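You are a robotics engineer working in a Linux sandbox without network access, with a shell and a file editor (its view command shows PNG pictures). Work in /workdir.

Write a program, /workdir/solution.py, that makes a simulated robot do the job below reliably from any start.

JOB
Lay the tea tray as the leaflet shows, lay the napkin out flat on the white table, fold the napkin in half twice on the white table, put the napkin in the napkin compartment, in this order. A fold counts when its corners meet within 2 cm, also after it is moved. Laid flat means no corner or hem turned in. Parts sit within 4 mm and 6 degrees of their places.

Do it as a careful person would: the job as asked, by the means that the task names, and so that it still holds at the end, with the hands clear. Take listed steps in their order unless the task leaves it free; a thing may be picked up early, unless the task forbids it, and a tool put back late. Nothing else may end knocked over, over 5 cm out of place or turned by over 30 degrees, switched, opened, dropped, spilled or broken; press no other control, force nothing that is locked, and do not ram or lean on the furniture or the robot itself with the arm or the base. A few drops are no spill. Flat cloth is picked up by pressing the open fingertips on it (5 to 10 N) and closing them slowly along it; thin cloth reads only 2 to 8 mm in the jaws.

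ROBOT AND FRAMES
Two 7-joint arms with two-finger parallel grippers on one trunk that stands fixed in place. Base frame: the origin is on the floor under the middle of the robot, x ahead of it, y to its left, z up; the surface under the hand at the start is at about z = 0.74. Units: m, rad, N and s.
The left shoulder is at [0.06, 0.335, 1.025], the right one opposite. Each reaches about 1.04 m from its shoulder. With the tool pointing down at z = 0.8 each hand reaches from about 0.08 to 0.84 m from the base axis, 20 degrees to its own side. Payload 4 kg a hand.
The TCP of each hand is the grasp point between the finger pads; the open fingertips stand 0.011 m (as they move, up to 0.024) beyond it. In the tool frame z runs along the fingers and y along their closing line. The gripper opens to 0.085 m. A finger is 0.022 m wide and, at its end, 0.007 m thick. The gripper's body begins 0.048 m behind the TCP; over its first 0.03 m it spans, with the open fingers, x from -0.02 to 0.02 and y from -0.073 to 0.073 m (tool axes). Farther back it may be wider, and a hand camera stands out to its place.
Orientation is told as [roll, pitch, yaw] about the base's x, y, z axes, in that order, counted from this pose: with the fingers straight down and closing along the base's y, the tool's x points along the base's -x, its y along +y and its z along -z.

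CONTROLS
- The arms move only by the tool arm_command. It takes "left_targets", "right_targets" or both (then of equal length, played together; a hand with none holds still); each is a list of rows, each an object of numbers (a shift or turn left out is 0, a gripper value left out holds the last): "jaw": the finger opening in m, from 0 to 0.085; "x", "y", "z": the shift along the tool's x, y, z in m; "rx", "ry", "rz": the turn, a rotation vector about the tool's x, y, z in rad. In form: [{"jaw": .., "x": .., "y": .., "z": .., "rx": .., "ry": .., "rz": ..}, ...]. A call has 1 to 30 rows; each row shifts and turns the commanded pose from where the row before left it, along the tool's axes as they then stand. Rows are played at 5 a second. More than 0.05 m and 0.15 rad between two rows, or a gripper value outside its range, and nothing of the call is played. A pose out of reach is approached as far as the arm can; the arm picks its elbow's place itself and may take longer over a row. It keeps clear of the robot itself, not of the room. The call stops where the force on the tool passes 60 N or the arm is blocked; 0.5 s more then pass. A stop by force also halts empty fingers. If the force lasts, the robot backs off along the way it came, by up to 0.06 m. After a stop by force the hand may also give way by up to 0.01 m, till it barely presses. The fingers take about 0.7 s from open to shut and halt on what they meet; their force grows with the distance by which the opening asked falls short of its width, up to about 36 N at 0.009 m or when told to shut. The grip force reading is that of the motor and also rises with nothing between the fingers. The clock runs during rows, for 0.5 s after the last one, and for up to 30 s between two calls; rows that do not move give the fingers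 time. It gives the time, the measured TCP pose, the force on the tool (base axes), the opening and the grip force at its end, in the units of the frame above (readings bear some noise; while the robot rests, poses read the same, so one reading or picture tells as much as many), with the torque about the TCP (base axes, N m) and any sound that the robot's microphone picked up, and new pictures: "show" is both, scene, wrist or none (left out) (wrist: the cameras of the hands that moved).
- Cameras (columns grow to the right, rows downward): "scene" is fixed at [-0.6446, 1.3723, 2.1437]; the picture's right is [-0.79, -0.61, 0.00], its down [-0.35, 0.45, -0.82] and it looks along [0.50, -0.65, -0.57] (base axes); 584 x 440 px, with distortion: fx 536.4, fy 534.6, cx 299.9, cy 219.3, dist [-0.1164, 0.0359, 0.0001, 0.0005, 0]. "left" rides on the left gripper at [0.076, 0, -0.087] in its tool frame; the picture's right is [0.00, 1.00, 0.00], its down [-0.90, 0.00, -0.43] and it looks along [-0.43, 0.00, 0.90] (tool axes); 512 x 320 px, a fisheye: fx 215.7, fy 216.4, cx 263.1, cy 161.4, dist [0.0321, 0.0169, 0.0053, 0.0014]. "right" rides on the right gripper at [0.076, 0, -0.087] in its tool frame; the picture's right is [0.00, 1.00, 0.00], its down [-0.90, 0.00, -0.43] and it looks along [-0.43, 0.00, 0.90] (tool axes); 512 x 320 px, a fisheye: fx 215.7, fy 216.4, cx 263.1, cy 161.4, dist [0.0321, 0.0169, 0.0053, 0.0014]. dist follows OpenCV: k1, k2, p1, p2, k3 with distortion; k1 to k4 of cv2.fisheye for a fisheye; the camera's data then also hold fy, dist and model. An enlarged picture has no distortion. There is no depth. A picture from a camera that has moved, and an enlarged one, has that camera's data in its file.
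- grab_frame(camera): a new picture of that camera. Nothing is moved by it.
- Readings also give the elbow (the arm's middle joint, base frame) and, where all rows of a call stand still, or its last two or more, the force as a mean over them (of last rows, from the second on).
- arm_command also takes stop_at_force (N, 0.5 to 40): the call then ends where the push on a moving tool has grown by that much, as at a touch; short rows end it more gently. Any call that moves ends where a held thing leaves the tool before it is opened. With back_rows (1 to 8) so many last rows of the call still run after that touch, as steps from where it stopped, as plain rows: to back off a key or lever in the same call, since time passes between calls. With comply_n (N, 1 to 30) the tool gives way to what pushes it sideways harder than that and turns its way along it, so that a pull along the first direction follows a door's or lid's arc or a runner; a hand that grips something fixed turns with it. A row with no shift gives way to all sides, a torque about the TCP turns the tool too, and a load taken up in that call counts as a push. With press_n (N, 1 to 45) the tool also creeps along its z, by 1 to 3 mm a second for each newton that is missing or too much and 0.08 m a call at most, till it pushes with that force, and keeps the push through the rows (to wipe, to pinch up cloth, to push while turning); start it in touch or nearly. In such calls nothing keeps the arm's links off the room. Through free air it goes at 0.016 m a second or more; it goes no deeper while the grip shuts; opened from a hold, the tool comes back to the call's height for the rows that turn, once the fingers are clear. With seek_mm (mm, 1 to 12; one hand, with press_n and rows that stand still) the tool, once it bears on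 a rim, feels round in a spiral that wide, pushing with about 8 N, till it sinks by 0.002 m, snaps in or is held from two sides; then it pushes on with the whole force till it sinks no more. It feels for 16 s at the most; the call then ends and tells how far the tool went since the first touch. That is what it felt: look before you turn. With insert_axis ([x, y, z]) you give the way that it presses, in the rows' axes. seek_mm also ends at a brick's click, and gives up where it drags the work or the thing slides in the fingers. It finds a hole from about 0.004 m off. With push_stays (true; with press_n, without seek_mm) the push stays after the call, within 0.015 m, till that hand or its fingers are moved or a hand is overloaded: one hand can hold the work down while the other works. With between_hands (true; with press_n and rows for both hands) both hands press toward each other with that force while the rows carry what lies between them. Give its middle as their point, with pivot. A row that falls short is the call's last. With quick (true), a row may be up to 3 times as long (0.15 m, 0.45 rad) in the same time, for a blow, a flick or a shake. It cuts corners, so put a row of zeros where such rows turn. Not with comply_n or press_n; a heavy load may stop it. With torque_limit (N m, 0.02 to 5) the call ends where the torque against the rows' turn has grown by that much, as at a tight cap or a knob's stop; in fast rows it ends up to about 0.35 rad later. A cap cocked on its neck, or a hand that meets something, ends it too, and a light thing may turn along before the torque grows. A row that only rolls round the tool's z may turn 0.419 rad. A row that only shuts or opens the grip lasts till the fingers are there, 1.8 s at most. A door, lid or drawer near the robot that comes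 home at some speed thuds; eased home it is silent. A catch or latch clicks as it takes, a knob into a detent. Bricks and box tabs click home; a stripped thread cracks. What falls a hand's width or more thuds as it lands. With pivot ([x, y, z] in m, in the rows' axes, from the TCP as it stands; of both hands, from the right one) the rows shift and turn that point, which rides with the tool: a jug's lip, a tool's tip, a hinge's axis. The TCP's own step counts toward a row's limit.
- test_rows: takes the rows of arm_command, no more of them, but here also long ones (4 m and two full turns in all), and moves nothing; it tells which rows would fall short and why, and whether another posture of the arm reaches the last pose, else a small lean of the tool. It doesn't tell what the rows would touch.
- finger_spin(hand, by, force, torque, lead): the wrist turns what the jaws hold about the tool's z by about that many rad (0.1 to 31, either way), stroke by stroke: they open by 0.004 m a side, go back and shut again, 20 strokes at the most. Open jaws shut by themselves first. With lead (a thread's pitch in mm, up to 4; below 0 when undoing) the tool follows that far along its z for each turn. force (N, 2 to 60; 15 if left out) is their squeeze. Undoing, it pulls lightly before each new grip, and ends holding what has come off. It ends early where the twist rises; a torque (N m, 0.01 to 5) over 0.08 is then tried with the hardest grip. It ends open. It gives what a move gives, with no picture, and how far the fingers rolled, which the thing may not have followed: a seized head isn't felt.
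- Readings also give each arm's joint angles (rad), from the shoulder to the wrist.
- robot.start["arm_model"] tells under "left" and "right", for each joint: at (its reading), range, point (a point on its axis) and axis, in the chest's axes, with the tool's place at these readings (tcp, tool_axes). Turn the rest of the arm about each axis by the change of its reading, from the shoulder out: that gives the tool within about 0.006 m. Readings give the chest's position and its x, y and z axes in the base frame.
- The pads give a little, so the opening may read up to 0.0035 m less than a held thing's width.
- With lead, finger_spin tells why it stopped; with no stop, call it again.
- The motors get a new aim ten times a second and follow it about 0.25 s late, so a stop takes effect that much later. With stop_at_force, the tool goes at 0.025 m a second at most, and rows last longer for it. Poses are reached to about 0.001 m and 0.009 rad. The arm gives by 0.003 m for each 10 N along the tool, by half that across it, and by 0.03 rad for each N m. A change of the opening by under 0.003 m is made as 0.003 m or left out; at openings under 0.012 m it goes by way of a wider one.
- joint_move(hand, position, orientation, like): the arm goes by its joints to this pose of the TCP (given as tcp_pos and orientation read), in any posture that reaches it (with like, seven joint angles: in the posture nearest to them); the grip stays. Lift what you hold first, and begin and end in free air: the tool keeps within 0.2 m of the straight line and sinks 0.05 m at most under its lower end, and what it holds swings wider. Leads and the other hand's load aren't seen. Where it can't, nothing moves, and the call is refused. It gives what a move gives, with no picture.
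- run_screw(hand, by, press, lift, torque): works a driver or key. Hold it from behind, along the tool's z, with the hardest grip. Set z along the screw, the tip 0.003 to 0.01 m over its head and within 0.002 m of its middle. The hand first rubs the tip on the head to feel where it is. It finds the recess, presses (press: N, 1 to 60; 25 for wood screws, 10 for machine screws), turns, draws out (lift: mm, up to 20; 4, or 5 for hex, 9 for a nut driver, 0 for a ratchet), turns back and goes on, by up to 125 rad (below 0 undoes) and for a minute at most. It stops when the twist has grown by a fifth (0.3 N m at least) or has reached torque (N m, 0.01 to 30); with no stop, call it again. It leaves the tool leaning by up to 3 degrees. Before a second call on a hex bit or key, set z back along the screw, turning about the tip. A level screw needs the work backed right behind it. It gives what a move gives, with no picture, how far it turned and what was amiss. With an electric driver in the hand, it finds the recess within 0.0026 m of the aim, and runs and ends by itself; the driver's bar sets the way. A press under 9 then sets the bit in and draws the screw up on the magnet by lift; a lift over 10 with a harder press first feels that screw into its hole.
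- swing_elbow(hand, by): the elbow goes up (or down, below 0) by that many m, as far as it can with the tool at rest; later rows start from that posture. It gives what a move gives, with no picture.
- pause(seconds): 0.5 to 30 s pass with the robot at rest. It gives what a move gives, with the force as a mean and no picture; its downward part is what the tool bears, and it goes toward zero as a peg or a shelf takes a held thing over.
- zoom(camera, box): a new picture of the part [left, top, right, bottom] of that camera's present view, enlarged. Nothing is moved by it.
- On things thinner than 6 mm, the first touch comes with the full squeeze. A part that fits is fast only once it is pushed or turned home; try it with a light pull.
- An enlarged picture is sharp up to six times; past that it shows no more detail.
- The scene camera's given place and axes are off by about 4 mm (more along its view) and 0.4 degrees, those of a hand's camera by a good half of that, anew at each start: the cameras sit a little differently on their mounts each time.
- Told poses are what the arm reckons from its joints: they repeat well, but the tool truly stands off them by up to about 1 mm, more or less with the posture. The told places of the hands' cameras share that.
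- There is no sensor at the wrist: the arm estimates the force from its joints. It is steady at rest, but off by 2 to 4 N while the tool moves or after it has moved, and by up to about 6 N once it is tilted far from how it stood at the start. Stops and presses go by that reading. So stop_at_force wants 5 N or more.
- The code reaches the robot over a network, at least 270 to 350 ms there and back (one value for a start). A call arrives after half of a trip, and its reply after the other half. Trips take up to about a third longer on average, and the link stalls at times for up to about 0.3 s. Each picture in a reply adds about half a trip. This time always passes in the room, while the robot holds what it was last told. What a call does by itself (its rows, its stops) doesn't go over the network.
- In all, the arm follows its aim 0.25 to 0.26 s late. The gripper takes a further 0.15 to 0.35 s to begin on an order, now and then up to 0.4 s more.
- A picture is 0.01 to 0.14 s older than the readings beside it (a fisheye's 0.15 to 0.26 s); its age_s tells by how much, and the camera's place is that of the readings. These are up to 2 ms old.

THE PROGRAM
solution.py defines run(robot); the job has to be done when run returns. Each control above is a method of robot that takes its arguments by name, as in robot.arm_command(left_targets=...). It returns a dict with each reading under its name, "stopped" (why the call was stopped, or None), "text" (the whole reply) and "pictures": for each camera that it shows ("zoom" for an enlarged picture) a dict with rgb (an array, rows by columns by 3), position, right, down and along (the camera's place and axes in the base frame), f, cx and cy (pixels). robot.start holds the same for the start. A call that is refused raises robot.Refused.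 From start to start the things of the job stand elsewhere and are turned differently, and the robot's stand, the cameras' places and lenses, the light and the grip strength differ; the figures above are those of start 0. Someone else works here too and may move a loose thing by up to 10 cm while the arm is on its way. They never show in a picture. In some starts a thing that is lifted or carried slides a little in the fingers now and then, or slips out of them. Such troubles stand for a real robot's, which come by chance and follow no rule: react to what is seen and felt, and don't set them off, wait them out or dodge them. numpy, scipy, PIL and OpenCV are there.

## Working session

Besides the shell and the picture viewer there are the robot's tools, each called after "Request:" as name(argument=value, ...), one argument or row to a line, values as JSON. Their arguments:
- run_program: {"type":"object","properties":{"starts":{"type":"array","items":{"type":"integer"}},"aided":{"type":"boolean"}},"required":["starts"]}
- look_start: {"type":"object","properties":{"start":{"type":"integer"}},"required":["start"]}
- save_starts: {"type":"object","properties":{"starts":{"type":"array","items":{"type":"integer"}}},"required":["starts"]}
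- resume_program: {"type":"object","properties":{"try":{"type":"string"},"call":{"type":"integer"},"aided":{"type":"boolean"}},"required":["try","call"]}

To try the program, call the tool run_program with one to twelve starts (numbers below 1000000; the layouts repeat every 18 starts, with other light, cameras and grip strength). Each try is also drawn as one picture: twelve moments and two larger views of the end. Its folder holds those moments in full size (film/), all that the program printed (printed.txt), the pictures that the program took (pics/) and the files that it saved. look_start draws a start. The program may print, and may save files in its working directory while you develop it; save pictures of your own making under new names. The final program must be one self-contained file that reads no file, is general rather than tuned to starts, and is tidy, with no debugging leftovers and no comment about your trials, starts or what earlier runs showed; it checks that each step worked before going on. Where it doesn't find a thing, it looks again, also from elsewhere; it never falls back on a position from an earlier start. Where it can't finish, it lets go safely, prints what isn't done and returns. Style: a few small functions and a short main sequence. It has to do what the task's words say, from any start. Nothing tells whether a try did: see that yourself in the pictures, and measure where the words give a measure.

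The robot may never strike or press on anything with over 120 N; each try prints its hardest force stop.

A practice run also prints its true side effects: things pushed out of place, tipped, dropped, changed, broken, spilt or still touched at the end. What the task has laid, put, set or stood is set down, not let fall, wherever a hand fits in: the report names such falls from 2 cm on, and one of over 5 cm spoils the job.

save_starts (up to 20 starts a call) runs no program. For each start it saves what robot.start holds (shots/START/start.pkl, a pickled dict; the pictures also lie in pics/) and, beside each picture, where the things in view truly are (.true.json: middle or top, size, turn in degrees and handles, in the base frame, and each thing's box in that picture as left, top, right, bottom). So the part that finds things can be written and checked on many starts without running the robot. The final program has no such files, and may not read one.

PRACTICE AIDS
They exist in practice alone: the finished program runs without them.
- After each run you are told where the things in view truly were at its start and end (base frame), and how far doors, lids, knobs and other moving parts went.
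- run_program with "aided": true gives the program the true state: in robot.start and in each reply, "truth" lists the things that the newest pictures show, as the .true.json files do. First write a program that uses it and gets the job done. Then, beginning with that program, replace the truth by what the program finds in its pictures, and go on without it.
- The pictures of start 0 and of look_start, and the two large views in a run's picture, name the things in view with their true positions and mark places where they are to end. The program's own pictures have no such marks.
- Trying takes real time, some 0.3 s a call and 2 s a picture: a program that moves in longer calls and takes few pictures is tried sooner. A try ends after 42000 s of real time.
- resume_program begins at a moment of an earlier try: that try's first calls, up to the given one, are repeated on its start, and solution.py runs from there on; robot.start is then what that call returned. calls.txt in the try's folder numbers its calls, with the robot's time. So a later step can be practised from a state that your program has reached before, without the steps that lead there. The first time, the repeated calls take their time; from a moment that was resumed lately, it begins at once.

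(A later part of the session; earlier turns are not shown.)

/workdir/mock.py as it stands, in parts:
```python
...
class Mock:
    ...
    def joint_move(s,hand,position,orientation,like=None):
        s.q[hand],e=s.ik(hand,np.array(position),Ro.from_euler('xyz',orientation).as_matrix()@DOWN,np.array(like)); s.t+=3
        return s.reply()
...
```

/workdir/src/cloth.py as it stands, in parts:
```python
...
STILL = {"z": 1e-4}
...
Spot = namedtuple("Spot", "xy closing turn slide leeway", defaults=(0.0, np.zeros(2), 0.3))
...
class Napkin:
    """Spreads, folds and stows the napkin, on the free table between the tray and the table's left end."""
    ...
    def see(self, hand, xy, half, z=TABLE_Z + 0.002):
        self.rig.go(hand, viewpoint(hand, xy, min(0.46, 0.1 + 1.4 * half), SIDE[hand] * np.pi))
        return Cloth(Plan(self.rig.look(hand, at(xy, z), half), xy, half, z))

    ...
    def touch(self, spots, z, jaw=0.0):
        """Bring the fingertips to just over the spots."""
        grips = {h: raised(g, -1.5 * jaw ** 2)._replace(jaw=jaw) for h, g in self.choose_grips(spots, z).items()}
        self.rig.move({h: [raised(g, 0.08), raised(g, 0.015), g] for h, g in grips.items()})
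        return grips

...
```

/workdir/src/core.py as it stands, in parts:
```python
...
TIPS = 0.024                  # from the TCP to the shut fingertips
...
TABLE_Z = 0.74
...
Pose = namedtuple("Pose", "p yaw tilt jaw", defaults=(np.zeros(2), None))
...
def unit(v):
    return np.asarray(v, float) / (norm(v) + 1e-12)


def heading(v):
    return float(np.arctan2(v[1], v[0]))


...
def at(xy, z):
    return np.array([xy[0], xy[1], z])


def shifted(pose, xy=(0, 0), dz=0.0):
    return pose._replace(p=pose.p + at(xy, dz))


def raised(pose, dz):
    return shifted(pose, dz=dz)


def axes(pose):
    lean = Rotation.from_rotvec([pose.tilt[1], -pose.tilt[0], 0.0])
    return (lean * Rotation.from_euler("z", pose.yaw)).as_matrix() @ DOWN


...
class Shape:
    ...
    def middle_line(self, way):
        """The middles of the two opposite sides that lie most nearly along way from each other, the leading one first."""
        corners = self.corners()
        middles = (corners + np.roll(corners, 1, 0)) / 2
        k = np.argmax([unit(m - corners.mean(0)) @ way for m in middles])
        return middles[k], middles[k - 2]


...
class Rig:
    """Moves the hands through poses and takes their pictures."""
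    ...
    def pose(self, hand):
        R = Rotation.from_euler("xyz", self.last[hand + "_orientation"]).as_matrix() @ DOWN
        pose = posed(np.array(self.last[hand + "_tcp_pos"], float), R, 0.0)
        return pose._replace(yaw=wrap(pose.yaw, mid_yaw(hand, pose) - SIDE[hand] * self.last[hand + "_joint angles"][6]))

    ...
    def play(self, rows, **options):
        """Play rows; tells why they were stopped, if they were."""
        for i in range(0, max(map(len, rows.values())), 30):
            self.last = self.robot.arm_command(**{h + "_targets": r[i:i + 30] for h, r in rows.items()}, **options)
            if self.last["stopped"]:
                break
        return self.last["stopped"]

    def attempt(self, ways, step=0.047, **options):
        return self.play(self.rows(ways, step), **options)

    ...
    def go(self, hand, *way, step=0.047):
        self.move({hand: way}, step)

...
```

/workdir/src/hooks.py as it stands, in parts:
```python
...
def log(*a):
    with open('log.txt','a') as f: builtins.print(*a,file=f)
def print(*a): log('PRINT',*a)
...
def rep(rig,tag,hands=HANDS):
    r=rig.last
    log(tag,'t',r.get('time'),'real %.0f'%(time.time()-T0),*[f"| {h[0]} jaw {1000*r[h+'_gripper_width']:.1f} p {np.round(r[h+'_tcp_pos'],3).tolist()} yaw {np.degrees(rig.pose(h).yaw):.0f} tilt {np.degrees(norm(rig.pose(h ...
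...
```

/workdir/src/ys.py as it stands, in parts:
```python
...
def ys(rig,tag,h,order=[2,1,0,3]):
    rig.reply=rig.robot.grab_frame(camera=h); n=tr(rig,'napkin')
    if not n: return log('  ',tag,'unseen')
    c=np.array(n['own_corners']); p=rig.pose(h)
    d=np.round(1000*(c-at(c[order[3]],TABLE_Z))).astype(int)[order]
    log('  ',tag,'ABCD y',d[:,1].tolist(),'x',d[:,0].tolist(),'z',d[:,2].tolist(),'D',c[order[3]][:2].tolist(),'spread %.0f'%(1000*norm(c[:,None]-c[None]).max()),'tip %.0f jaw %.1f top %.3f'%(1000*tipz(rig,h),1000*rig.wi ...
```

```bash
cd /workdir && cat src/hooks.py src/ys.py src/m3.py src/f2.py src/f3.py; cat mk.sh lg.sh mont.py
```

```text
# ---- development hooks
import time, os, builtins
T0=time.time(); N=[0]; RIG=[None]
def log(*a):
    with open('log.txt','a') as f: builtins.print(*a,file=f)
def print(*a): log('PRINT',*a)
def tr(rig,name):
    t=[t for t in (getattr(rig,'reply',{}).get('truth') or rig.robot.start.get('truth') or []) if t['name']==name]
    return t[0] if t else None
def variant(n):
    for k in range(1000):
        try: os.mkdir(f'/workdir/tmp/var/{k}'); return k%n
        except FileExistsError: pass
def rep(rig,tag,hands=HANDS):
    r=rig.last
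    log(tag,'t',r.get('time'),'real %.0f'%(time.time()-T0),*[f"| {h[0]} jaw {1000*r[h+'_gripper_width']:.1f} p {np.round(r[h+'_tcp_pos'],3).tolist()} yaw {np.degrees(rig.pose(h).yaw):.0f} tilt {np.degrees(norm(rig.pose(h).tilt)):.0f} F {np.round(r[h+'_contact_force']).astype(int).tolist()}" for h in hands])
def hook(cls,name,before=None,after=None):
    f=getattr(cls,name)
    def g(self,*a,**k):
        if before: before(self,*a,**k)
        r=f(self,*a,**k)
        if after: after(self,r,*a,**k)
        return r
    setattr(cls,name,g)
hook(Rig,'__init__',after=lambda s,r,*a: RIG.__setitem__(0,s))
def _played(s,r,*a,**k):
    if r: log('  STOPPED',r[:110])
    for l in s.last['text'].split('\n'):
        if 'out of reach' in l: log('  REACH',l[:200])
hook(Rig,'play',after=_played)
def corner_note(n):
    c=np.array(n['own_corners']); d=norm(c[:,None]-c[None])
    if d.max()<0.08: return 'open %.2f SPREAD %.0f'%(n['lies_open'],1000*d.max()),np.round(1000*(c-c.mean(0))[:,:2]).astype(int).tolist(),np.round(c.mean(0),3).tolist()
    if n['lies_open']>0.4 and np.sort(d,1)[:,1].max()<0.05:
        pr=[(i,j) for i in range(4) for j in range(i) if d[i,j]<0.05]
        return 'open %.2f PAIRS'%n['lies_open'],[(i,j,np.round(1000*(c[i]-c[j])[:2]).astype(int).tolist()) for i,j in pr],np.round(c.mean(0),3).tolist()
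    return 'open %.2f'%n['lies_open'],c.tolist()
def _cloth(s,r,plan):
    im=np.ascontiguousarray(np.clip(plan.colours()[...,::-1]*170,0,255).astype(np.uint8))
    ij=lambda q:tuple(int(round(v)) for v in ((np.array(q[:2])-plan.xy[0,0])/plan.res)[::-1])
    for q in s.outline[::4]: cv2.circle(im,ij(q),0,(0,0,255))
    n=tr(RIG[0],'napkin')
    if n:
        for k,q in enumerate(n['own_corners']): cv2.circle(im,ij(q),4,(255,0,0),1); cv2.putText(im,str(k),tuple(np.add(ij(q),(5,0)).tolist()),0,0.5,(255,0,0))
    lo=np.maximum(np.array(ij(s.outline.min(0)))-30,0); hi=np.array(ij(s.outline.max(0)))+30
    cv2.imwrite(f'v{N[0]:02d}.png',im[lo[1]:hi[1],lo[0]:hi[0]])
    log('VIEW',N[0],'area %.2f'%(s.area/NAPKIN**2),'sides',np.round(1000*norm(s.corners()-np.roll(s.corners(),1,0))).astype(int).tolist(),'misfit',np.round(1000*np.array(s.misfit(NAPKIN,NAPKIN))).astype(int).tolist()[:2],(corner_note(n),n['top_z']) if n else '')
    N[0]+=1
PEEK=[0]
if 'Cloth' in globals():
    hook(Napkin,'check_hold',before=lambda s,hands,*a: PEEK[0] and not a and peek3(s.rig,list(hands)[0]))
    hook(Cloth,'__init__',after=_cloth)
    hook(Napkin,'drape',after=lambda s,r,ends,*a,**k: (rep(s.rig,'  laid',list(ends)),PEEK[0] and peek3(s.rig,list(ends)[0])))
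    hook(Napkin,'stretch',after=lambda s,r,span: log('  stretch to %.3f got %.3f'%(span,s.span())))
    for _n in ('untangle','lay_again','turn_out','fold_once','fold_twice','stow'): hook(Napkin,_n,before=lambda s,*a,_n=_n,**k: log('DO',_n,'real %.0f'%(time.time()-T0),*([np.round(a[0].inward,1).tolist(),a[1]] if _n=='lay_again' else [])))
    hook(Napkin,'pinch',after=lambda s,r,spots,**k: rep(s.rig,'  pinched',list(spots)))
def peek(rig,tag,cam='right',xy=None,half=0.13,save=False):
    if save:
        pic=rig.look(cam,at(xy,0.75),half); cv2.imwrite(f'v{N[0]:02d}.png',pic['rgb'][...,::-1]); N[0]+=1
    else: rig.reply=rig.robot.grab_frame(camera=cam)
    n=tr(rig,'napkin'); log('  peek',tag,corner_note(n) if n else None,n and n['top_z'])
def peek3(rig,cam):
    rig.reply=rig.robot.grab_frame(camera=cam); n=tr(rig,'napkin')
    log('  corners-hand',np.round(1000*(np.array(n['own_corners'])-rig.pose(cam).p)).astype(int).tolist())
def tipz(rig,h): p=rig.pose(h); return (p.p+TIPS*axes(p)[:,2])[2]-TABLE_Z
def ys(rig,tag,h,order=[2,1,0,3]):
    rig.reply=rig.robot.grab_frame(camera=h); n=tr(rig,'napkin')
    if not n: return log('  ',tag,'unseen')
    c=np.array(n['own_corners']); p=rig.pose(h)
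    d=np.round(1000*(c-at(c[order[3]],TABLE_Z))).astype(int)[order]
    log('  ',tag,'ABCD y',d[:,1].tolist(),'x',d[:,0].tolist(),'z',d[:,2].tolist(),'D',c[order[3]][:2].tolist(),'spread %.0f'%(1000*norm(c[:,None]-c[None]).max()),'tip %.0f jaw %.1f top %.3f'%(1000*tipz(rig,h),1000*rig.width(h),n['top_z']))
def run(robot):
    rig = Rig(robot)
    tray=np.array(tr(rig,'white table')['top'][:2])-[0.14,0.2]
    rig.settle()
    nap=Napkin(rig,tray)
    try:
        cloth=nap.spread()
        log('FLAT')
        rig.calibrate('left',at(cloth.centre,TABLE_Z+0.002),0.2,Cloth)
        cloth=nap.find()
        c=np.array(tr(rig,'napkin')['own_corners'])[:,:2]
        log('seen-true centre',np.round(1000*(cloth.corners().mean(0)-c.mean(0)),1),np.round(1000*rig.mount['left'],1))
        nap.fold_once(cloth)
        strip=nap.find()
        PEEK[0]=1
        nap.fold_twice(strip)
        PEEK[0]=0
        rig.go('right',nap.parked('right'))
        sq=nap.see('left',np.array([strip.centre[0],nap.right+0.12]),0.14)
        rig.go('left',nap.parked('left'))
        nap.stow(sq)
        nap.see('right',nap.tray-0.06*X,0.17)
    except Setback as e:
        log('SETBACK',e)
    rep(rig,'end')
def tipz(rig,h): p=rig.pose(h); return (p.p+TIPS*axes(p)[:,2])[2]-TABLE_Z
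def ys(rig,tag,h):
    rig.reply=rig.robot.grab_frame(camera=h); c=np.array(tr(rig,'napkin')['own_corners']); p=rig.pose(h); tip=p.p+TIPS*axes(p)[:,2]
    d=np.round(1000*(c-tip)).astype(int)[[2,1,0,3]]
    log('  ',tag,'ABCD y',d[:,1].tolist(),'x',d[:,0].tolist(),'z',d[:,2].tolist(),'spread %.0f'%(1000*norm(c[:,None]-c[None]).max()),'tip %.0f lean %.0f top %.3f'%(1000*tipz(rig,h),np.degrees(norm(p.tilt)),tr(rig,'napkin')['top_z']),np.round(rig.last[h+'_contact_force']).tolist())
def run(robot):
    v=variant(3); P=[dict(press=14,jaw=.056),dict(press=11,jaw=.056),dict(press=14,jaw=.044)][v]; log(P)
    rig=Rig(robot); rig.mount['left']=np.array([0.3,0.6,-1.9,-2.1,0.2,0])*1e-3
    nap=Napkin(rig,np.array([0.605,-0.13]))
    strip=nap.find()
    one=False
    hands=['right'] if one else list(HANDS); H=hands[0]
    if one: rig.go('left',nap.parked('left'))
    old=nap.let_go
    def lg(*a,**k):
        ys(rig,'laid',H)
        for h_,drag in ((0.011,0.015),(0.006,0.012)):
            rig.attempt({h:[shifted(rig.pose(h),-drag*Y,h_-tipz(rig,h))] for h in hands},step=0.01,stop_at_force=8); ys(rig,'lower',H)
        old(*a,**k); ys(rig,'released',H)
    nap.let_go=lg
    ch=nap.check_hold
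    nap.check_hold=lambda *a: (ch(*a),ys(rig,'hold',H))
    nap.right+=0.02
    nap.fold_twice(strip,**P)
    rig.move({'right':[nap.parked('right')],'left':[raised(rig.pose('left'),0.1)._replace(tilt=np.zeros(2))]})
    sq=nap.see('left',np.array([strip.centre[0],nap.right+0.13]),0.14)
def run(robot):
    rig=Rig(robot); rig.mount['left']=np.array([0.3,0.6,-1.9,-2.1,0.2,0])*1e-3
    nap=Napkin(rig,np.array([0.605,-0.13]))
    sq=nap.see('left',np.array([0.52,0.185]),0.14)
    cs=sq.corners(); corner=cs[np.argmax(cs@[-1,1])]
    edge=sq.inside[abs(sq.inside[:,0]-corner[0]-0.012)<0.012][:,1].max()
    log('corner',corner,edge)
    start=np.array([corner[0]+0.013,edge+0.008+0.008])
    g=nap.touch({'left':Spot(start,np.pi/2,leeway=0)},TABLE_Z+0.0015)['left']
    rig.play({'left':[STILL]*4},press_n=3); ys(rig,'down','left')
    for d in (0.014,0.006):
        rig.play({'left':[row_between(g,shifted(g,-d/4*Y))]*4},press_n=3); ys(rig,'pushed','left')
    p=rig.pose('left'); rig.go('left',shifted(p,0.015*Y,0.004),shifted(p,0.015*Y,0.08)); ys(rig,'left it','left')
    sq=nap.see('left',np.array([0.52,0.185]),0.14)
    rig.go('left',nap.parked('left'))
    crease,hem=sq.middle_line(-Y); inward=unit(hem-crease); jaw=0.036
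    spot=Spot(crease+(0.025-jaw/2)*inward,heading(inward),np.pi/2-heading(inward),leeway=0)
    g=nap.touch({'right':spot},TABLE_Z+0.004,jaw)['right']; ys(rig,'over','right')
    give=float(axes(g)[:2,1]@inward)*jaw/16
    rig.play({'right':[STILL]*4+[{**STILL,'jaw':float(j),'y':give} for j in np.linspace(jaw,0,9)[1:]]+[STILL]*2},press_n=4); ys(rig,'gripped','right')
    rig.attempt({'right':[raised(rig.pose('right'),0.02)]}); ys(rig,'lifted','right')
    place=nap.tray+[-0.06,-0.05]
    stops=[(spot.xy-0.03*Y,0.026),((place[0],nap.tray[1]+0.15),0.026),(place+0.05*Y,0.026),(place+0.01*Y,0.011),(place,0.011)]
    for k,(xy,up) in enumerate(stops):
        rig.go('right',Pose(at(xy,TABLE_Z+TIPS+up),g.yaw+spot.turn),step=0.015)
        if k in (1,2,4): ys(rig,'slid','right')
    p=shifted(rig.pose('right'),-0.015*Y)._replace(jaw=0.03)
    rig.go('right',p,p,step=0.005); ys(rig,'opened','right')
    rig.go('right',raised(p,0.08)); ys(rig,'released','right')
    nap.see('right',nap.tray-0.06*X,0.17)
#!/bin/bash
cd /workdir; rm -rf tmp/var; mkdir -p tmp/var; chmod 777 tmp/var
cat $(for f in core "$@"; do echo src/$f.py; done) > solution.py; python3 -m py_compile solution.py; date
#!/bin/bash
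# lg.sh NNN : compact log of runs
for d in /workdir/runs/$1_*; do echo "== $(basename $d)"; grep -v "${2:-XXXX}" $d/log.txt | sed -e 's/, /,/g; s/ F \[[-0-9,]*\]//g' | sed -E "s/\(\('(open [0-9.]+)',\[\[0.*/\1/" | cut -c1-${3:-200}; grep -A8 Traceback $d/printed.txt 2>/dev/null; done
import sys,cv2,numpy as np,glob
def mont(files,out,cols=3,size=None,label=True):
    ims=[]
    for f in files:
        im=cv2.imread(f) if isinstance(f,str) else f
        if size: 
            s=size/max(im.shape[:2]); im=cv2.resize(im,None,fx=s,fy=s,interpolation=cv2.INTER_AREA if s<1 else cv2.INTER_CUBIC)
        if label and isinstance(f,str): cv2.putText(im,f.split('/')[-1][:-4],(3,14),0,0.45,(0,0,255),1)
        ims.append(im)
    h=max(i.shape[0] for i in ims); w=max(i.shape[1] for i in ims)
    rows=(len(ims)+cols-1)//cols
    M=np.zeros((rows*h,min(cols,len(ims))*w,3),np.uint8)
    for k,im in enumerate(ims):
        M[k//cols*h:k//cols*h+im.shape[0],k%cols*w:k%cols*w+im.shape[1]]=im
    cv2.imwrite(out,M)
if __name__=='__main__':
    cols=int(sys.argv[1]); size=int(sys.argv[2])
    mont(sys.argv[3:],'tmp/a.png',cols,size or None)
```

```bash
cd /workdir && cat src/tray.py src/t1.py; nproc; free -g; python3 -c "import mujoco; print(mujoco.__version__)"
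```

```text
# ---------------------------------------------------------------- seeing the tray and its parts

FLOOR_Z, RIM_Z = TABLE_Z + 0.006, TABLE_Z + 0.016
TRAY = np.array([0.335, 0.24])

# place: from the tray's middle, as the leaflet shows it; on: the part beneath; seat: how high the foot then stands over the tray's floor.
# grip: the width that is gripped, and the fingertips' height over the foot.
# rings: edges (height, radius, how far a spout stands out). bands: looks (colour, height, radii, weight).
Part = namedtuple("Part", "name radius height place on seat grip rings bands")
PARTS = [
    Part("coaster", 0.029, 0.016, (0.1036, -0.072), None, 0.0, (0.058, 0.003), [(0.015, 0.0288, 0)],
         [("wood", 0.016, 0.013, 0.027, 1), ("wood", 0.016, 0.032, 0.036, -1), ("red", 0.016, 0, 0.016, -4)]),
    Part("teacup", 0.0275, 0.066, (0.1036, -0.072), "coaster", 0.009, (0.054, 0.036), [(0.0655, 0.0271, 0), (0.0655, 0.0246, 0)],
         [("green", 0.066, 0.0245, 0.0272, 1.2), ("green", 0.066, 0, 0.022, -2)]),
    Part("teacup cover", 0.028, 0.027, (0.1036, -0.072), "teacup", 0.068, (0.015, 0.017), [(0.009, 0.0279, 0), (0.0265, 0.0075, 0)],
         [("wood", 0.011, 0.016, 0.026, 0.5), ("wood", 0.011, 0.032, 0.036, -0.5), ("red", 0.027, 0, 0.006, 0.5), ("red", 0.011, 0.016, 0.026, -1)]),
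    Part("sugar pot", 0.025, 0.042, (0.1036, 0.004), None, 0.0, (0.05, 0.014), [(0.0415, 0.0249, 0), (0.0415, 0.0223, 0)],
         [("blue", 0.042, 0.022, 0.025, 1.2), ("blue", 0.042, 0, 0.02, -2)]),
    Part("sugar pot lid", 0.025, 0.027, (0.1036, 0.004), "sugar pot", 0.035, (0.015, 0.017), [(0.009, 0.0248, 0), (0.0265, 0.0075, 0)],
         [("blue", 0.011, 0, 0.023, 1), ("blue", 0.011, 0.029, 0.033, -1)]),
    Part("creamer", 0.022, 0.052, (0.1036, 0.074), None, 0.0, (0.04, 0.01), [(0.052, 0.018, 0.0054), (0.052, 0.0163, 0.0054), (0.045, 0.0139, 0.001)],
         [("light", 0.052, 0.0145, 0.0175, 1.3), ("light", 0.04, 0, 0.01, -1.3), ("odd", 0.052, 0, 0.03, -3)]),
]

# Where a part stands: its middle, the height of its foot and the heading of its spout.
Stand = namedtuple("Stand", "xy z spout", defaults=(TABLE_Z, 0.0))


def tints(plan):
    """How much each spot of a map looks like each of the parts' colours."""
    r, g, b = plan.colours().transpose(2, 0, 1)
    warm, reddish = b < 0.75 * r, g - b < 0.52 * (r - b)
    green, blue = g > 1.05 * np.maximum(r, b) + 0.01, b > 1.12 * r + 0.02
    return dict(wood=warm & ~reddish, red=warm & reddish, green=green, blue=blue & ~green,
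                light=np.minimum(np.minimum(r, b), 1.15), odd=green | blue | (warm & ~reddish) | (g < 0.12))


def tray_shape(plan):
    return Shape(plan, tints(plan)["red"], "tea tray")


def spot_part(pic, part, centre, half, z):
    """Where near centre a picture looks most like a part whose foot is at z, and how much (1 at best)."""
    plans = {height: Plan(pic, centre, half + 0.036, z + height) for height in {band[1] for band in part.bands}}
    radii = 0.001 * np.hypot(*np.mgrid[-36:37, -36:37])
    likeness = 0
    for colour, height, inner, outer, weight in part.bands:
        band = (radii >= inner) & (radii <= outer)
        likeness = likeness + weight * cv2.filter2D(tints(plans[height])[colour].astype(np.float32), -1, band / band.sum())[36:-36, 36:-36]
    best = np.unravel_index(np.argmax(likeness), likeness.shape)
    return float(likeness[best]), plans[height].xy[36:-36, 36:-36][best]


def fit_rings(pic, part, stand):
    """The stand near this one at which the part's edges show the most contrast."""
    image = cv2.GaussianBlur(pic["rgb"].astype(np.float32), (0, 0), 1.0)
    angles = np.arange(-np.pi, np.pi, np.pi / 90)

    def contrast(tries):
        total = 0
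        for height, radius, spout in part.rings:
            sides = []
            for off in (-0.0006, 0.0006):
                reach = radius + spout * np.exp(-(angles / 0.335) ** 2) + off
                ring = tries[:, None, :2] + reach[:, None] * np.moveaxis(toward(angles + tries[:, 2:]), 0, -1)
                pixels = project(pic, np.dstack([ring, np.full(ring.shape[:2], stand.z + height)]))
                sides.append(cv2.remap(image, pixels.astype(np.float32), None, cv2.INTER_LINEAR))
            total = total + np.sqrt(norm(sides[0] - sides[1])).mean(1) * np.sqrt(radius)
        return total

    best = np.array([*stand.xy, stand.spout])
    spouted = any(ring[2] for ring in part.rings)
    for shift, turn in ((0.007, 0), (0.0007, np.pi), (0.001, 0.12), (0.0003, 0.03)):
        shifts = np.linspace(-shift, shift, 21 if turn == 0 else 5)
        turns = np.linspace(-turn, turn, 91 if turn > 1 else 13) if spouted and turn else [0.0]
        tries = best + np.stack(np.meshgrid(shifts, shifts, turns), -1).reshape(-1, 3)
        best = tries[np.argmax(contrast(tries))]
    return Stand(best[:2], stand.z, best[2])


# ---------------------------------------------------------------- laying the tray

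PITCHES, YAWS = np.radians(np.arange(-32, 33, 4)), np.radians(np.arange(-400, 41, 10))
SPOUT = np.pi / 2             # the heading of the creamer's spout on the tray, as the leaflet shows it


def grip_on(part, stand, yaw, pitch):
    width, height = part.grip
    return fingertips_on(stand.xy, stand.z + height, yaw, pitch, width)._replace(jaw=width + 0.016)


def gripper_balls(pose):
    """Balls (x, y, z, radius) that stand for the whole hand with its fingers."""
    half, tip = pose.jaw / 2, TIPS - 1.5 * pose.jaw ** 2
    finger = np.array([[x, half + 0.004, tip - 0.004, 0.005] for x in (-0.007, 0.007)] + [[x, half + 0.006, tip - 0.02, 0.007] for x in (-0.006, 0.006)]
                      + [[0, half + 0.012, tip - 0.04, 0.015], [0, half / 2 + 0.032, -0.05, 0.022]])
    balls = np.vstack([finger, finger * [1, -1, 1, 1], HAND_BALLS[4:]])
    return np.c_[pose.p + balls[:, :3] @ axes(pose).T, balls[:, 3]]


def clearance(balls, blocks):
    """The least gap between balls and blocks (x, y, half length, half width, rounding, top)."""
    aside = norm(np.maximum(abs(balls[:, None, :2] - blocks[:, :2]) - blocks[:, 2:4], 0)) - blocks[:, 4]
    above = balls[:, None, 2] - blocks[:, 5]
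    return (np.where(above > 0, np.hypot(np.maximum(aside, 0), above), aside) - balls[:, 3:]).min()


class Tray:
    """Finds the tray and lays it with the right hand."""

    def __init__(self, rig):
        self.rig, self.stands, self.laid = rig, {}, []
        corners = rig.calibrate("right", at(self.search(), RIM_Z), 0.22, tray_shape)
        self.xy, self.yaw = corners.mean(0), heading(corners[1] + corners[2] - corners[0] - corners[3])

    def look(self, xy, height, half, over=None):
        self.rig.go("right", viewpoint("right", xy if over is None else over, height, -np.pi if half > 0.2 else None))
        return self.rig.look("right", at(xy, RIM_Z), half)

    def search(self):
        for xy in np.array([[0.52, -0.16], [0.55, 0.05], [0.5, -0.3]]):
            try:
                shape = tray_shape(Plan(self.look(xy, 0.46, 0.33), xy, 0.33, RIM_Z))
                if abs(shape.area / TRAY.prod() - 1) < 0.2:
                    return shape.centre
            except Setback as setback:
                print("Looking for the tray:", setback)
        raise Setback("the tea tray was not found")

    def measure(self):
        """Look whether the tray has been shifted."""
        pic = self.look(self.xy, 0.45, 0.26, self.xy + [0.04, -0.02])
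        far, near = tray_shape(Plan(pic, self.xy, 0.29, RIM_Z)).middle_line(X)
        if norm((far + near) / 2 - self.xy) > 0.005:
            self.xy, self.yaw = (far + near) / 2, heading(far - near)
        return pic

    def level_at(self, xy):
        return FLOOR_Z if all(abs(xy - self.xy) < TRAY / 2) else TABLE_Z

    def survey(self, wanted):
        """Find the parts that are still to be laid, from more and more places till the wanted one is seen."""
        found = {part.name: (0.6, None) for part in PARTS if part.name not in self.laid}
        for count, offset in enumerate([None, (0.06, -0.24), (0.2, -0.25), (-0.08, -0.28), (0.0, 0.2)]):
            centre = self.xy + (offset or 0)
            pic = self.look(centre, 0.46, 0.33) if offset else self.measure()
            for part in PARTS:
                if part.name in found:
                    found[part.name] = max(found[part.name], spot_part(pic, part, centre, 0.29, TABLE_Z), key=lambda f: f[0])
            if offset and min(score for score, _ in found.values()) > 0.7:
                break
        self.stands.update({name: Stand(xy, self.level_at(xy)) for name, (_, xy) in found.items() if xy is not None})
        if found[wanted.name][1] is None:
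            raise Setback(f"the {wanted.name} was not found")

    def recognise(self, pic, part, stand):
        score, xy = spot_part(pic, part, stand.xy, 0.03, stand.z)
        if score < 0.55:
            raise Setback(f"the {part.name} is not where it was")
        return fit_rings(pic, part, stand._replace(xy=xy))

    def locate(self, part):
        """Measure a part from right above it."""
        stand = self.stands[part.name]
        over = np.maximum(stand.xy, self.xy + [-1, -0.38])
        self.stands[part.name] = self.recognise(self.look(stand.xy, 0.29, 0.08, over), part, stand)
        return self.stands[part.name]

    def goal(self, part):
        c, s = toward(self.yaw)
        xy = self.xy + np.array([[c, -s], [s, c]]) @ part.place
        return Stand((xy + self.stands[part.on].xy) / 2 if part.on else xy, FLOOR_Z + part.seat, self.yaw + SPOUT)

    def blocks(self, moving):
        """What is in the way of a part: the other parts, the tray's rims, and the wall at the table's end."""
        others = [(*self.stands[p.name].xy, 0, 0, p.radius, self.stands[p.name].z + p.height) for p in PARTS if p is not moving and p.name in self.stands]
        rims = [(*(self.xy + x * X), 0, TRAY[1] / 2, 0.004, RIM_Z + 0.002) for x in (-0.1635, 0.043, 0.1635)]
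        rims += [(*(self.xy + y * Y), TRAY[0] / 2, 0, 0.004, RIM_Z + 0.002) for y in (-0.116, 0.116)]
        return np.array(others + rims + [(*(self.xy - 0.99 * Y), 1, 0, 0.5, 3)])

    def choose_grip(self, part, stand, goal):
        """The poses in which to take a part and to set it down: clear of all else, and as upright as reach allows.
        Behind the tray the leaflet may stand close to a part's left."""
        blocks, spouted = self.blocks(part), part.rings[0][2] > 0
        turn = wrap(goal.spout - stand.spout) if spouted else 0.0

        def cost(where, yaw, pitch):
            pose = grip_on(part, where, yaw, pitch)
            if abs(yaw - mid_yaw("right", pose)) > 2.7 or not NEAR < norm(arm_span("right", pose)) < REACH - 0.003:
                return np.inf
            on_spout = spouted and abs(np.sin(yaw - where.spout)) > 0.7
            balls = gripper_balls(pose)
            leaflet = np.array([[*(where.xy + [0.2, 0.25]), 0.2, 0.2, 0, TABLE_Z + 0.12]])
            by_leaflet = all(where.xy - self.xy > [0.17, -0.3]) * max(0, 0.012 - clearance(balls, leaflet))
            return 2 * on_spout + 100 * max(0, 0.012 - clearance(balls, blocks)) + 10 * by_leaflet + abs(pitch) / 2

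        takes = np.array([[cost(stand, yaw, pitch) for yaw in YAWS] for pitch in PITCHES])
        puts = np.array([[cost(goal, yaw + turn, pitch) for yaw in YAWS] for pitch in PITCHES])
        apart = YAWS - YAWS[:, None]
        total = takes[:, :, None] + puts[:, None] + 0.03 * abs(apart + turn) + np.where(spouted & (abs(wrap(apart)) > 0.01), np.inf, 0)
        if not np.isfinite(total.min()):
            raise Setback(f"the {part.name} is out of reach")
        k, i, j = np.unravel_index(np.argmin(total), total.shape)
        return grip_on(part, stand, YAWS[i], PITCHES[k]), grip_on(part, goal, YAWS[j] + turn, PITCHES[k])

    def route(self, part, stand, goal, take, put):
        """Poses that carry a part low over the table and round the tall things, and turn it over the empty compartment."""
        pitch = take.tilt @ toward(take.yaw)
        lane = at((self.xy[0] - 0.02, goal.xy[1]), put.yaw)
        knots = [at(stand.xy, take.yaw), at(np.minimum(stand.xy, [self.xy[0] + 0.12, 1]), take.yaw), at(lane, take.yaw), lane, at(goal.xy, put.yaw)]
        if norm(goal.xy - stand.xy) < 0.02 and abs(put.yaw - take.yaw) < 0.5:
            knots = [knots[0], knots[-1]]
        stops = np.vstack([np.linspace(a, b, 2 + int(norm((b - a) / [0.022, 0.022, 0.14])))[1:] for a, b in zip(knots[:1] + knots, knots)])
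        blocks, feet = self.blocks(part), []
        for *xy, yaw in stops:
            ring = np.array([[*(xy + part.radius * toward(a)), TABLE_Z, 0] for a in np.arange(12) * np.pi / 6])
            balls = np.vstack([ring, gripper_balls(grip_on(part, Stand(xy), yaw, pitch)._replace(jaw=part.grip[0]))])
            feet.append(next((up for up in np.arange(0.028, 0.15, 0.004) if clearance(balls + [0, 0, up, 0], blocks) > 0.008), 0.15))
        feet[-1] = max(feet[-1], goal.z - TABLE_Z + 0.016)
        steps = np.arange(len(feet))
        feet = np.max(feet - 0.025 * np.maximum(abs(steps - steps[:, None]) - 1, 0), axis=1)
        return [grip_on(part, Stand(stop[:2], TABLE_Z + up), stop[2], pitch)._replace(jaw=None) for stop, up in zip(stops, feet)]

    def holds(self, part):
        return abs(self.rig.width("right") - part.grip[0] + 0.001) < 0.006

    def take(self, part, stand, grip):
        rig = self.rig
        hover = raised(grip, part.height - part.grip[1] + 0.02)._replace(jaw=2 * part.radius + 0.016)
        rig.go("right", raised(hover, max(0, TABLE_Z + 0.15 - hover.p[2])), hover)
        if norm(self.recognise(rig.look("right", at(stand.xy, stand.z + part.height), 0.05), part, stand).xy - stand.xy) > 0.007:
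            raise Setback(f"the {part.name} has been moved")
        if rig.attempt({"right": [grip]}, step=0.01, stop_at_force=12):
            raise Setback(f"the fingers met something on the way to the {part.name}")
        rig.play({"right": [{"jaw": part.grip[0] + 0.004}, {"jaw": 0.0}, {"jaw": 0.0}]})
        if not self.holds(part):
            raise Setback(f"the {part.name} is not in the fingers")

    def set_down(self, part, grip):
        """Lower a part till it bears on something, and let it go."""
        rig = self.rig
        rig.go("right", raised(grip, 0.014)._replace(jaw=None), step=0.02)
        rig.attempt({"right": [raised(grip, -0.008)._replace(jaw=None)]}, step=0.0015, stop_at_force=6)
        self.withdraw(grip.jaw)

    def withdraw(self, jaw):
        rig = self.rig
        rig.play({"right": [{"jaw": jaw}, {"jaw": jaw}]})
        rig.attempt({"right": [raised(rig.pose("right"), max(0.05, TABLE_Z + 0.16 - rig.pose("right").p[2]))]})

    def bring(self, part, stand, goal):
        take, put = self.choose_grip(part, stand, goal)
        route = self.route(part, stand, goal, take, put)
        carrying = False
        try:
            self.take(part, stand, take)
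            carrying = True
            self.rig.go("right", *route, step=0.025)
            self.set_down(part, put)
        except Setback:
            if carrying and self.holds(part):
                self.rig.attempt({"right": [raised(self.rig.pose("right"), 0.05), raised(take, 0.12)._replace(jaw=None)]})
                self.set_down(part, take)
            else:
                self.withdraw(take.jaw)
            raise
        self.stands[part.name] = goal

    def misplaced(self, part, leeway):
        stand, goal = self.locate(part), self.goal(part)
        askew = abs(wrap(stand.spout - goal.spout)) if part.rings[0][2] else 0.0
        return max(norm(stand.xy - goal.xy) / 0.004, askew / np.radians(6)) > leeway

    def lay(self, part):
        """Bring a part to its place, and again till it is seen to sit there."""
        lost, brought = True, 0
        for _ in range(9):
            try:
                if lost:
                    self.survey(part)
                if not self.misplaced(part, 0.4 + 0.1 * brought):
                    self.laid.append(part.name)
                    return
                self.bring(part, self.stands[part.name], self.goal(part))
                lost, brought = False, brought + 1
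            except Setback as setback:
                print(f"Laying the {part.name}:", setback)
                lost = True
        raise Setback(f"the {part.name} could not be laid")
def _tr(name):
    t=tr(RIG[0],name); return t
def _mis(s,r,part,leeway):
    t=tr(RIG[0],part.name); st=s.stands[part.name]; g=s.goal(part)
    T=np.array(RIG[0].robot.start and TRUE_TRAY[0])
    log('SEE',part.name,'seen-goal',np.round(1000*(st.xy-g.xy),1).tolist(),'true-place',t and np.round(1000*(np.array(t['centre'][:2])-T-part.place)).tolist(),t and (t['foot_top_z'],t['tilt'],t['yaw']),'spout %.1f'%np.degrees(st.spout),r)
TRUE_TRAY=[np.zeros(2)]
hook(Tray,'misplaced',after=_mis)
hook(Tray,'holds',after=lambda s,r,part: rep(s.rig,'  holds',['right']))
hook(Tray,'withdraw',before=lambda s,jaw: rep(s.rig,'  let go',['right']))
hook(Tray,'set_down',before=lambda s,part,grip: log('  put z %.4f'%grip.p[2]))
hook(Tray,'route',after=lambda s,r,part,stand,goal,take,put: log('  route',len(r),'max up %.3f'%(max(p.p[2] for p in r)-take.p[2]),'clear %.3f %.3f'%(clearance(gripper_balls(take),s.blocks(part)),clearance(gripper_balls(put),s.blocks(part)))))
def run(robot):
    rig=Rig(robot)
    t=tr(rig,'white table')
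    if t: TRUE_TRAY[0]=np.array(t['top'][:2])-[0.14,0.2]
    rig.settle()
    rig.go('left',Pose(np.array([0.42,0.5,1.05]),np.pi,jaw=0.085))
    try:
        tray=Tray(rig)
        log('TRAY',np.round(1000*(tray.xy-TRUE_TRAY[0]),1),np.degrees(tray.yaw),np.round(1000*rig.mount['right'],1))
        for part in PARTS: tray.lay(part)
    except Setback as e: log('SETBACK',e)
    rep(rig,'end')
2
               total        used        free      shared  buff/cache   available
Mem:               3           0           3           0           0           3
Swap:              0           0           0
3.10.0
```

```bash
cd /workdir && ./lg.sh 046 XXXX 220; cat runs/046_start3/calls.txt | tail -30 | cut -c1-150; cat shots/3/pics/*scene.true.json 2>/dev/null | head -c 3000
```

```text
== 046_start3
VIEW 0 area 0.27 sides [147,139,138,139] misfit [7,4] (('open 0.26 SPREAD 18',[[3,11],[1,-4],[-1,-1],[-3,-7]],[0.459,0.25,0.744]),0.759)
corner [0.45666389 0.25753485] 0.259
   down ABCD y [6,3,17,0] x [2,4,6,0] z [7,6,1,2] D [0.456,0.243] spread 18 tip -0 jaw 0.0 top 0.759
   pushed ABCD y [6,4,13,0] x [2,4,6,0] z [10,8,1,3] D [0.456,0.242] spread 14 tip -0 jaw 0.0 top 0.759
   pushed ABCD y [0,0,6,0] x [2,5,6,0] z [10,10,0,2] D [0.456,0.241] spread 12 tip -0 jaw 0.0 top 0.760
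   left it ABCD y [4,2,13,0] x [1,4,6,0] z [10,9,1,2] D [0.456,0.241] spread 14 tip 79 jaw 0.0 top 0.760
VIEW 1 area 0.26 sides [145,138,138,138] misfit [6,3] (('open 0.26 SPREAD 14',[[3,8],[1,-3],[-2,-1],[-3,-5]],[0.459,0.246,0.746]),0.76)
  REACH right hand out of reach,approached as far as the arm can: row 7 (row 7: joint 7 at its end (1 is at the shoulder); short by 0.045 m and 0.0 rad)
Traceback (most recent call last):
  File "solution.py", line 805, in run
    g=nap.touch({'right':spot},TABLE_Z+0.004,jaw)['right']; ys(rig,'over','right')
      ~~~~~~~~~^^^^^^^^^^^^^^^^^^^^^^^^^^^^^^^^^^
  File "solution.py", line 502, in touch
90 266.0 s arm_command
91 267.7 s arm_command
92 268.1 s grab_frame
93 271.2 s arm_command
94 271.6 s grab_frame
95 276.7 s arm_command
96 277.1 s grab_frame
97 279.7 s arm_command
98 280.1 s grab_frame
99 281.8 s arm_command
100 282.2 s grab_frame
101 284.6 s arm_command
102 285.0 s grab_frame
103 291.0 s arm_command
104 293.7 s arm_command
105 294.8 s arm_command
106 295.2 s zoom
107 297.6 s arm_command
108 299.4 s arm_command
109 299.8 s grab_frame
110 301.7 s arm_command
111 302.1 s grab_frame
112 304.0 s arm_command
113 304.4 s grab_frame
114 306.1 s arm_command
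115 306.5 s grab_frame
116 309.0 s arm_command
117 309.5 s zoom
118 313.2 s arm_command
119 316.9 s arm_command
{"time_s": 0.0, "things": [{"name": "coaster", "centre": [0.467, -0.528, 0.748], "size": [0.058, 0.058, 0.016], "yaw": -74.0, "tilt": 0, "foot_top_z": [0.74, 0.756], "box": [377, 294, 396, 312]}, {"name": "teacup", "centre": [0.689, -0.342, 0.773], "size": [0.055, 0.054, 0.066], "yaw": -92.0, "tilt": 0, "foot_top_z": [0.74, 0.806], "box": [371, 205, 390, 225]}, {"name": "teacup cover", "centre": [0.527, -0.423, 0.753], "size": [0.056, 0.056, 0.027], "yaw": 123.0, "tilt": 0, "foot_top_z": [0.74, 0.767], "box": [362, 261, 379, 278]}, {"name": "sugar pot", "centre": [0.817, -0.382, 0.761], "size": [0.05, 0.049, 0.042], "yaw": -69.0, "tilt": 0, "foot_top_z": [0.74, 0.782], "box": [401, 187, 418, 204]}, {"name": "sugar pot lid", "centre": [0.581, -0.314, 0.753], "size": [0.05, 0.05, 0.027], "yaw": 122.0, "tilt": 0, "foot_top_z": [0.74, 0.767], "box": [352, 230, 361, 245]}, {"name": "creamer", "centre": [0.686, -0.474, 0.766], "size": [0.04, 0.04, 0.052], "yaw": -137.0, "tilt": 0, "foot_top_z": [0.74, 0.792], "box": [404, 232, 418, 248]}, {"name": "napkin", "centre": [0.533, 0.193, 0.757], "corners": [[0.448, 0.284, 0.744], [0.49, 0.107, 0.741], [0.596, 0.154, 0.755], [0.585, 0.26, 0.752]], "top_z": 0.794, "own_corners": [[0.596, 0.203, 0.741], [0.561, 0.266, 0.755], [0.448, 0.284, 0.744], [0.58, 0.165, 0.741]], "lies_open": 0.22, "box": [196, 146, 250, 187]}, {"name": "white table", "top": [0.745, 0.07, 0.74], "size": [1.38, 0.68], "yaw": 90.0}, {"name": "napkin compartment", "top": [0.545, -0.13, 0.746], "size": [0.224, 0.198], "yaw": -90.0}, {"name": "tea tray", "centre": [0.605, -0.13, 0.749], "size": [0.24, 0.335, 0.018], "yaw": -90.0, "tilt": 0, "foot_top_z": [0.74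, 0.758], "box": [259, 147, 370, 258]}]}
```

```bash
cd /workdir && for d in runs/039_*; do echo $d $(grep -o 'real [0-9]*' $d/log.txt | tail -1) $(wc -l < $d/calls.txt) $(tail -1 $d/calls.txt | cut -c1-30); done; ls -la --time-style=full-iso runs/039_start0/ | head -5; ls -d --full-time -l runs/03[89]_* runs/040* | cut -c30-100
cat > src/f4.py <<'E'
def run(robot):
    rig=Rig(robot); rig.mount['left']=np.array([0.3,0.6,-1.9,-2.1,0.2,0])*1e-3
    nap=Napkin(rig,np.array([0.605,-0.13]))
    log(rig.last['right_joint angles'],rig.pose('right'))
    rig.last=robot.joint_move(hand='right',position=[0.41,-0.30,1.10],orientation=[0,0,-np.pi/2],like=[0.1,0.1,0,1.5,0,1.5,1.5])
    log(rig.last['right_joint angles'],rig.pose('right'))
    sq=nap.see('right',np.array([0.52,0.185]),0.14)
    crease,hem=sq.middle_line(-Y); inward=unit(hem-crease); jaw=0.036
    spot=Spot(crease+(0.025-jaw/2)*inward,heading(inward),np.pi/2-heading(inward),leeway=0)
    g=nap.touch({'right':spot},TABLE_Z+0.004,jaw)['right']; ys(rig,'over','right'); rep(rig,'over',['right']); log(rig.last['right_joint angles'])
    give=float(axes(g)[:2,1]@inward)*jaw/16
    rig.play({'right':[STILL]*4+[{**STILL,'jaw':float(j),'y':give} for j in np.linspace(jaw,0,9)[1:]]+[STILL]*2},press_n=4); ys(rig,'gripped','right')
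    rig.attempt({'right':[raised(rig.pose('right'),0.02)]}); ys(rig,'lifted','right')
    place=nap.tray+[-0.06,-0.05]
    stops=[(spot.xy-0.03*Y,0.026),((place[0],nap.tray[1]+0.15),0.026),(place+0.05*Y,0.026),(place+0.01*Y,0.011),(place,0.011)]
    for k,(xy,up) in enumerate(stops):
        rig.go('right',Pose(at(xy,TABLE_Z+TIPS+up),g.yaw+spot.turn),step=0.015)
        if k in (1,2,4): ys(rig,'slid','right')
    p=shifted(rig.pose('right'),-0.015*Y)._replace(jaw=0.03)
    rig.go('right',p,p,step=0.005); ys(rig,'opened','right')
    rig.go('right',raised(p,0.08)); ys(rig,'released','right')
    nap.see('right',nap.tray-0.06*X,0.17)
E
./mk.sh cloth hooks ys f4
```

```text
runs/039_start0 real 2865 128 128 430.2 s arm_command
runs/039_start1 real 2492 131 131 396.9 s zoom
runs/039_start2 real 3842 153 153 509.8 s zoom
runs/039_start3 real 1974 101 101 321.6 s zoom
runs/039_start4 real 5035 223 223 652.2 s arm_command
runs/039_start5 real 2803 125 125 417.2 s arm_command
runs/039_start6 real 4028 174 174 570.0 s arm_command
runs/039_start7 real 3555 150 150 496.6 s arm_command
total 2736
drwxr-xr-x  4 agent agent    4096 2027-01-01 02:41:01.330139920 +0000 .
drwxr-xr-x 89 agent agent    4096 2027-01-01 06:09:56.061576999 +0000 ..
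-rw-r--r--  1 agent agent    2819 1970-01-01 00:00:00.000000000 +0000 calls.txt
drwxr-xr-x  2 agent agent    4096 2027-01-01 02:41:01.314139920 +0000 film
 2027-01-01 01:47:44.982283464 +0000 runs/038_start7
 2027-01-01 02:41:01.330139920 +0000 runs/039_start0
 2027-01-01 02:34:54.662156386 +0000 runs/039_start1
 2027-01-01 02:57:22.818095842 +0000 runs/039_start2
 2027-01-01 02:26:32.166178953 +0000 runs/039_start3
 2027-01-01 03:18:01.134040231 +0000 runs/039_start4
 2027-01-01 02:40:26.874141467 +0000 runs/039_start5
 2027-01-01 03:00:23.362087734 +0000 runs/039_start6
 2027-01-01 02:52:28.390109065 +0000 runs/039_start7
 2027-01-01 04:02:04.593921516 +0000 runs/040_start3
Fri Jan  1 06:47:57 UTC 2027
```

Request:
resume_program(
  try="046_start3",
  call=118,
  aided=true,
)

```text
start 3: the program crashed; ended at 365 s after 23 calls; force stops 0; side effects: none; picture: runs/047_start3/film.png
truly, at the start (base frame, m): coaster middle [0.467, -0.528, 0.748], turned -74.0 degrees; teacup middle [0.689, -0.342, 0.773], turned -92.0 degrees; teacup cover middle [0.527, -0.423, 0.753], turned 123.0 degrees; sugar pot middle [0.817, -0.382, 0.761], turned -69.0 degrees; sugar pot lid middle [0.581, -0.314, 0.753], turned 122.0 degrees; creamer middle [0.686, -0.474, 0.766], turned -137.0 degrees; napkin middle [0.533, 0.193, 0.757], its own corners [[0.596, 0.203, 0.741], [0.561, 0.266, 0.755], [0.448, 0.284, 0.744], [0.58, 0.165, 0.741]], 22% lying open; white table top [0.745, 0.07, 0.74], turned 90.0 degrees; napkin compartment top [0.545, -0.13, 0.746], turned -90.0 degrees; tea tray middle [0.605, -0.13, 0.749], turned -90.0 degrees
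truly, at the end (base frame, m): coaster middle [0.467, -0.528, 0.748], turned -74.0 degrees; teacup middle [0.689, -0.342, 0.773], turned -92.0 degrees; teacup cover middle [0.527, -0.423, 0.753], turned 123.0 degrees; sugar pot middle [0.817, -0.382, 0.761], turned -69.0 degrees; sugar pot lid middle [0.581, -0.314, 0.753], turned 122.0 degrees; creamer middle [0.686, -0.474, 0.766], turned -137.0 degrees; napkin middle [0.519, 0.183, 0.744], its own corners [[0.457, 0.254, 0.741], [0.454, 0.242, 0.747], [0.452, 0.242, 0.747], [0.451, 0.24, 0.742]], 27% lying open; white table top [0.745, 0.07, 0.74], turned 90.0 degrees; napkin compartment top [0.545, -0.13, 0.746], turned -90.0 degrees; tea tray middle [0.605, -0.13, 0.749], turned -90.0 degrees; leaflet middle [0.894, -0.096, 0.873], turned -88.0 degrees
Traceback (most recent call last):
  File "solution.py", line 809, in run
    nap.see('right',nap.tray-0.06*X,0.17)
    ~~~~~~~^^^^^^^^^^^^^^^^^^^^^^^^^^^^^^
  File "solution.py", line 441, in see
    return Cloth(Plan(self.rig.look(hand, at(xy, z), half), xy, half, z))
  File "solution.py", line 737, in g
    r=f(self,*a,**k)
  File "solution.py", line 352, in __init__
    super().__init__(plan, (b < 0.83 * r) & (g - b > 0.58 * (r - b)) & (g - b < 0.9 * (r - b)) & (r > 0.25), "napkin")
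    ~~~~~~~~~~~~~~~~^^^^^^^^^^^^^^^^^^^^^^^^^^^^^^^^^^^^^^^^^^^^^^^^^^^^^^^^^^^^^^^^^^^^^^^^^^^^^^^^^^^^^^^^^^^^^^^^^^
  File "solution.py", line 181, in __init__
    raise Setback(f"the {name} is not in view")
<run_path>.Setback: the napkin is not in view
```

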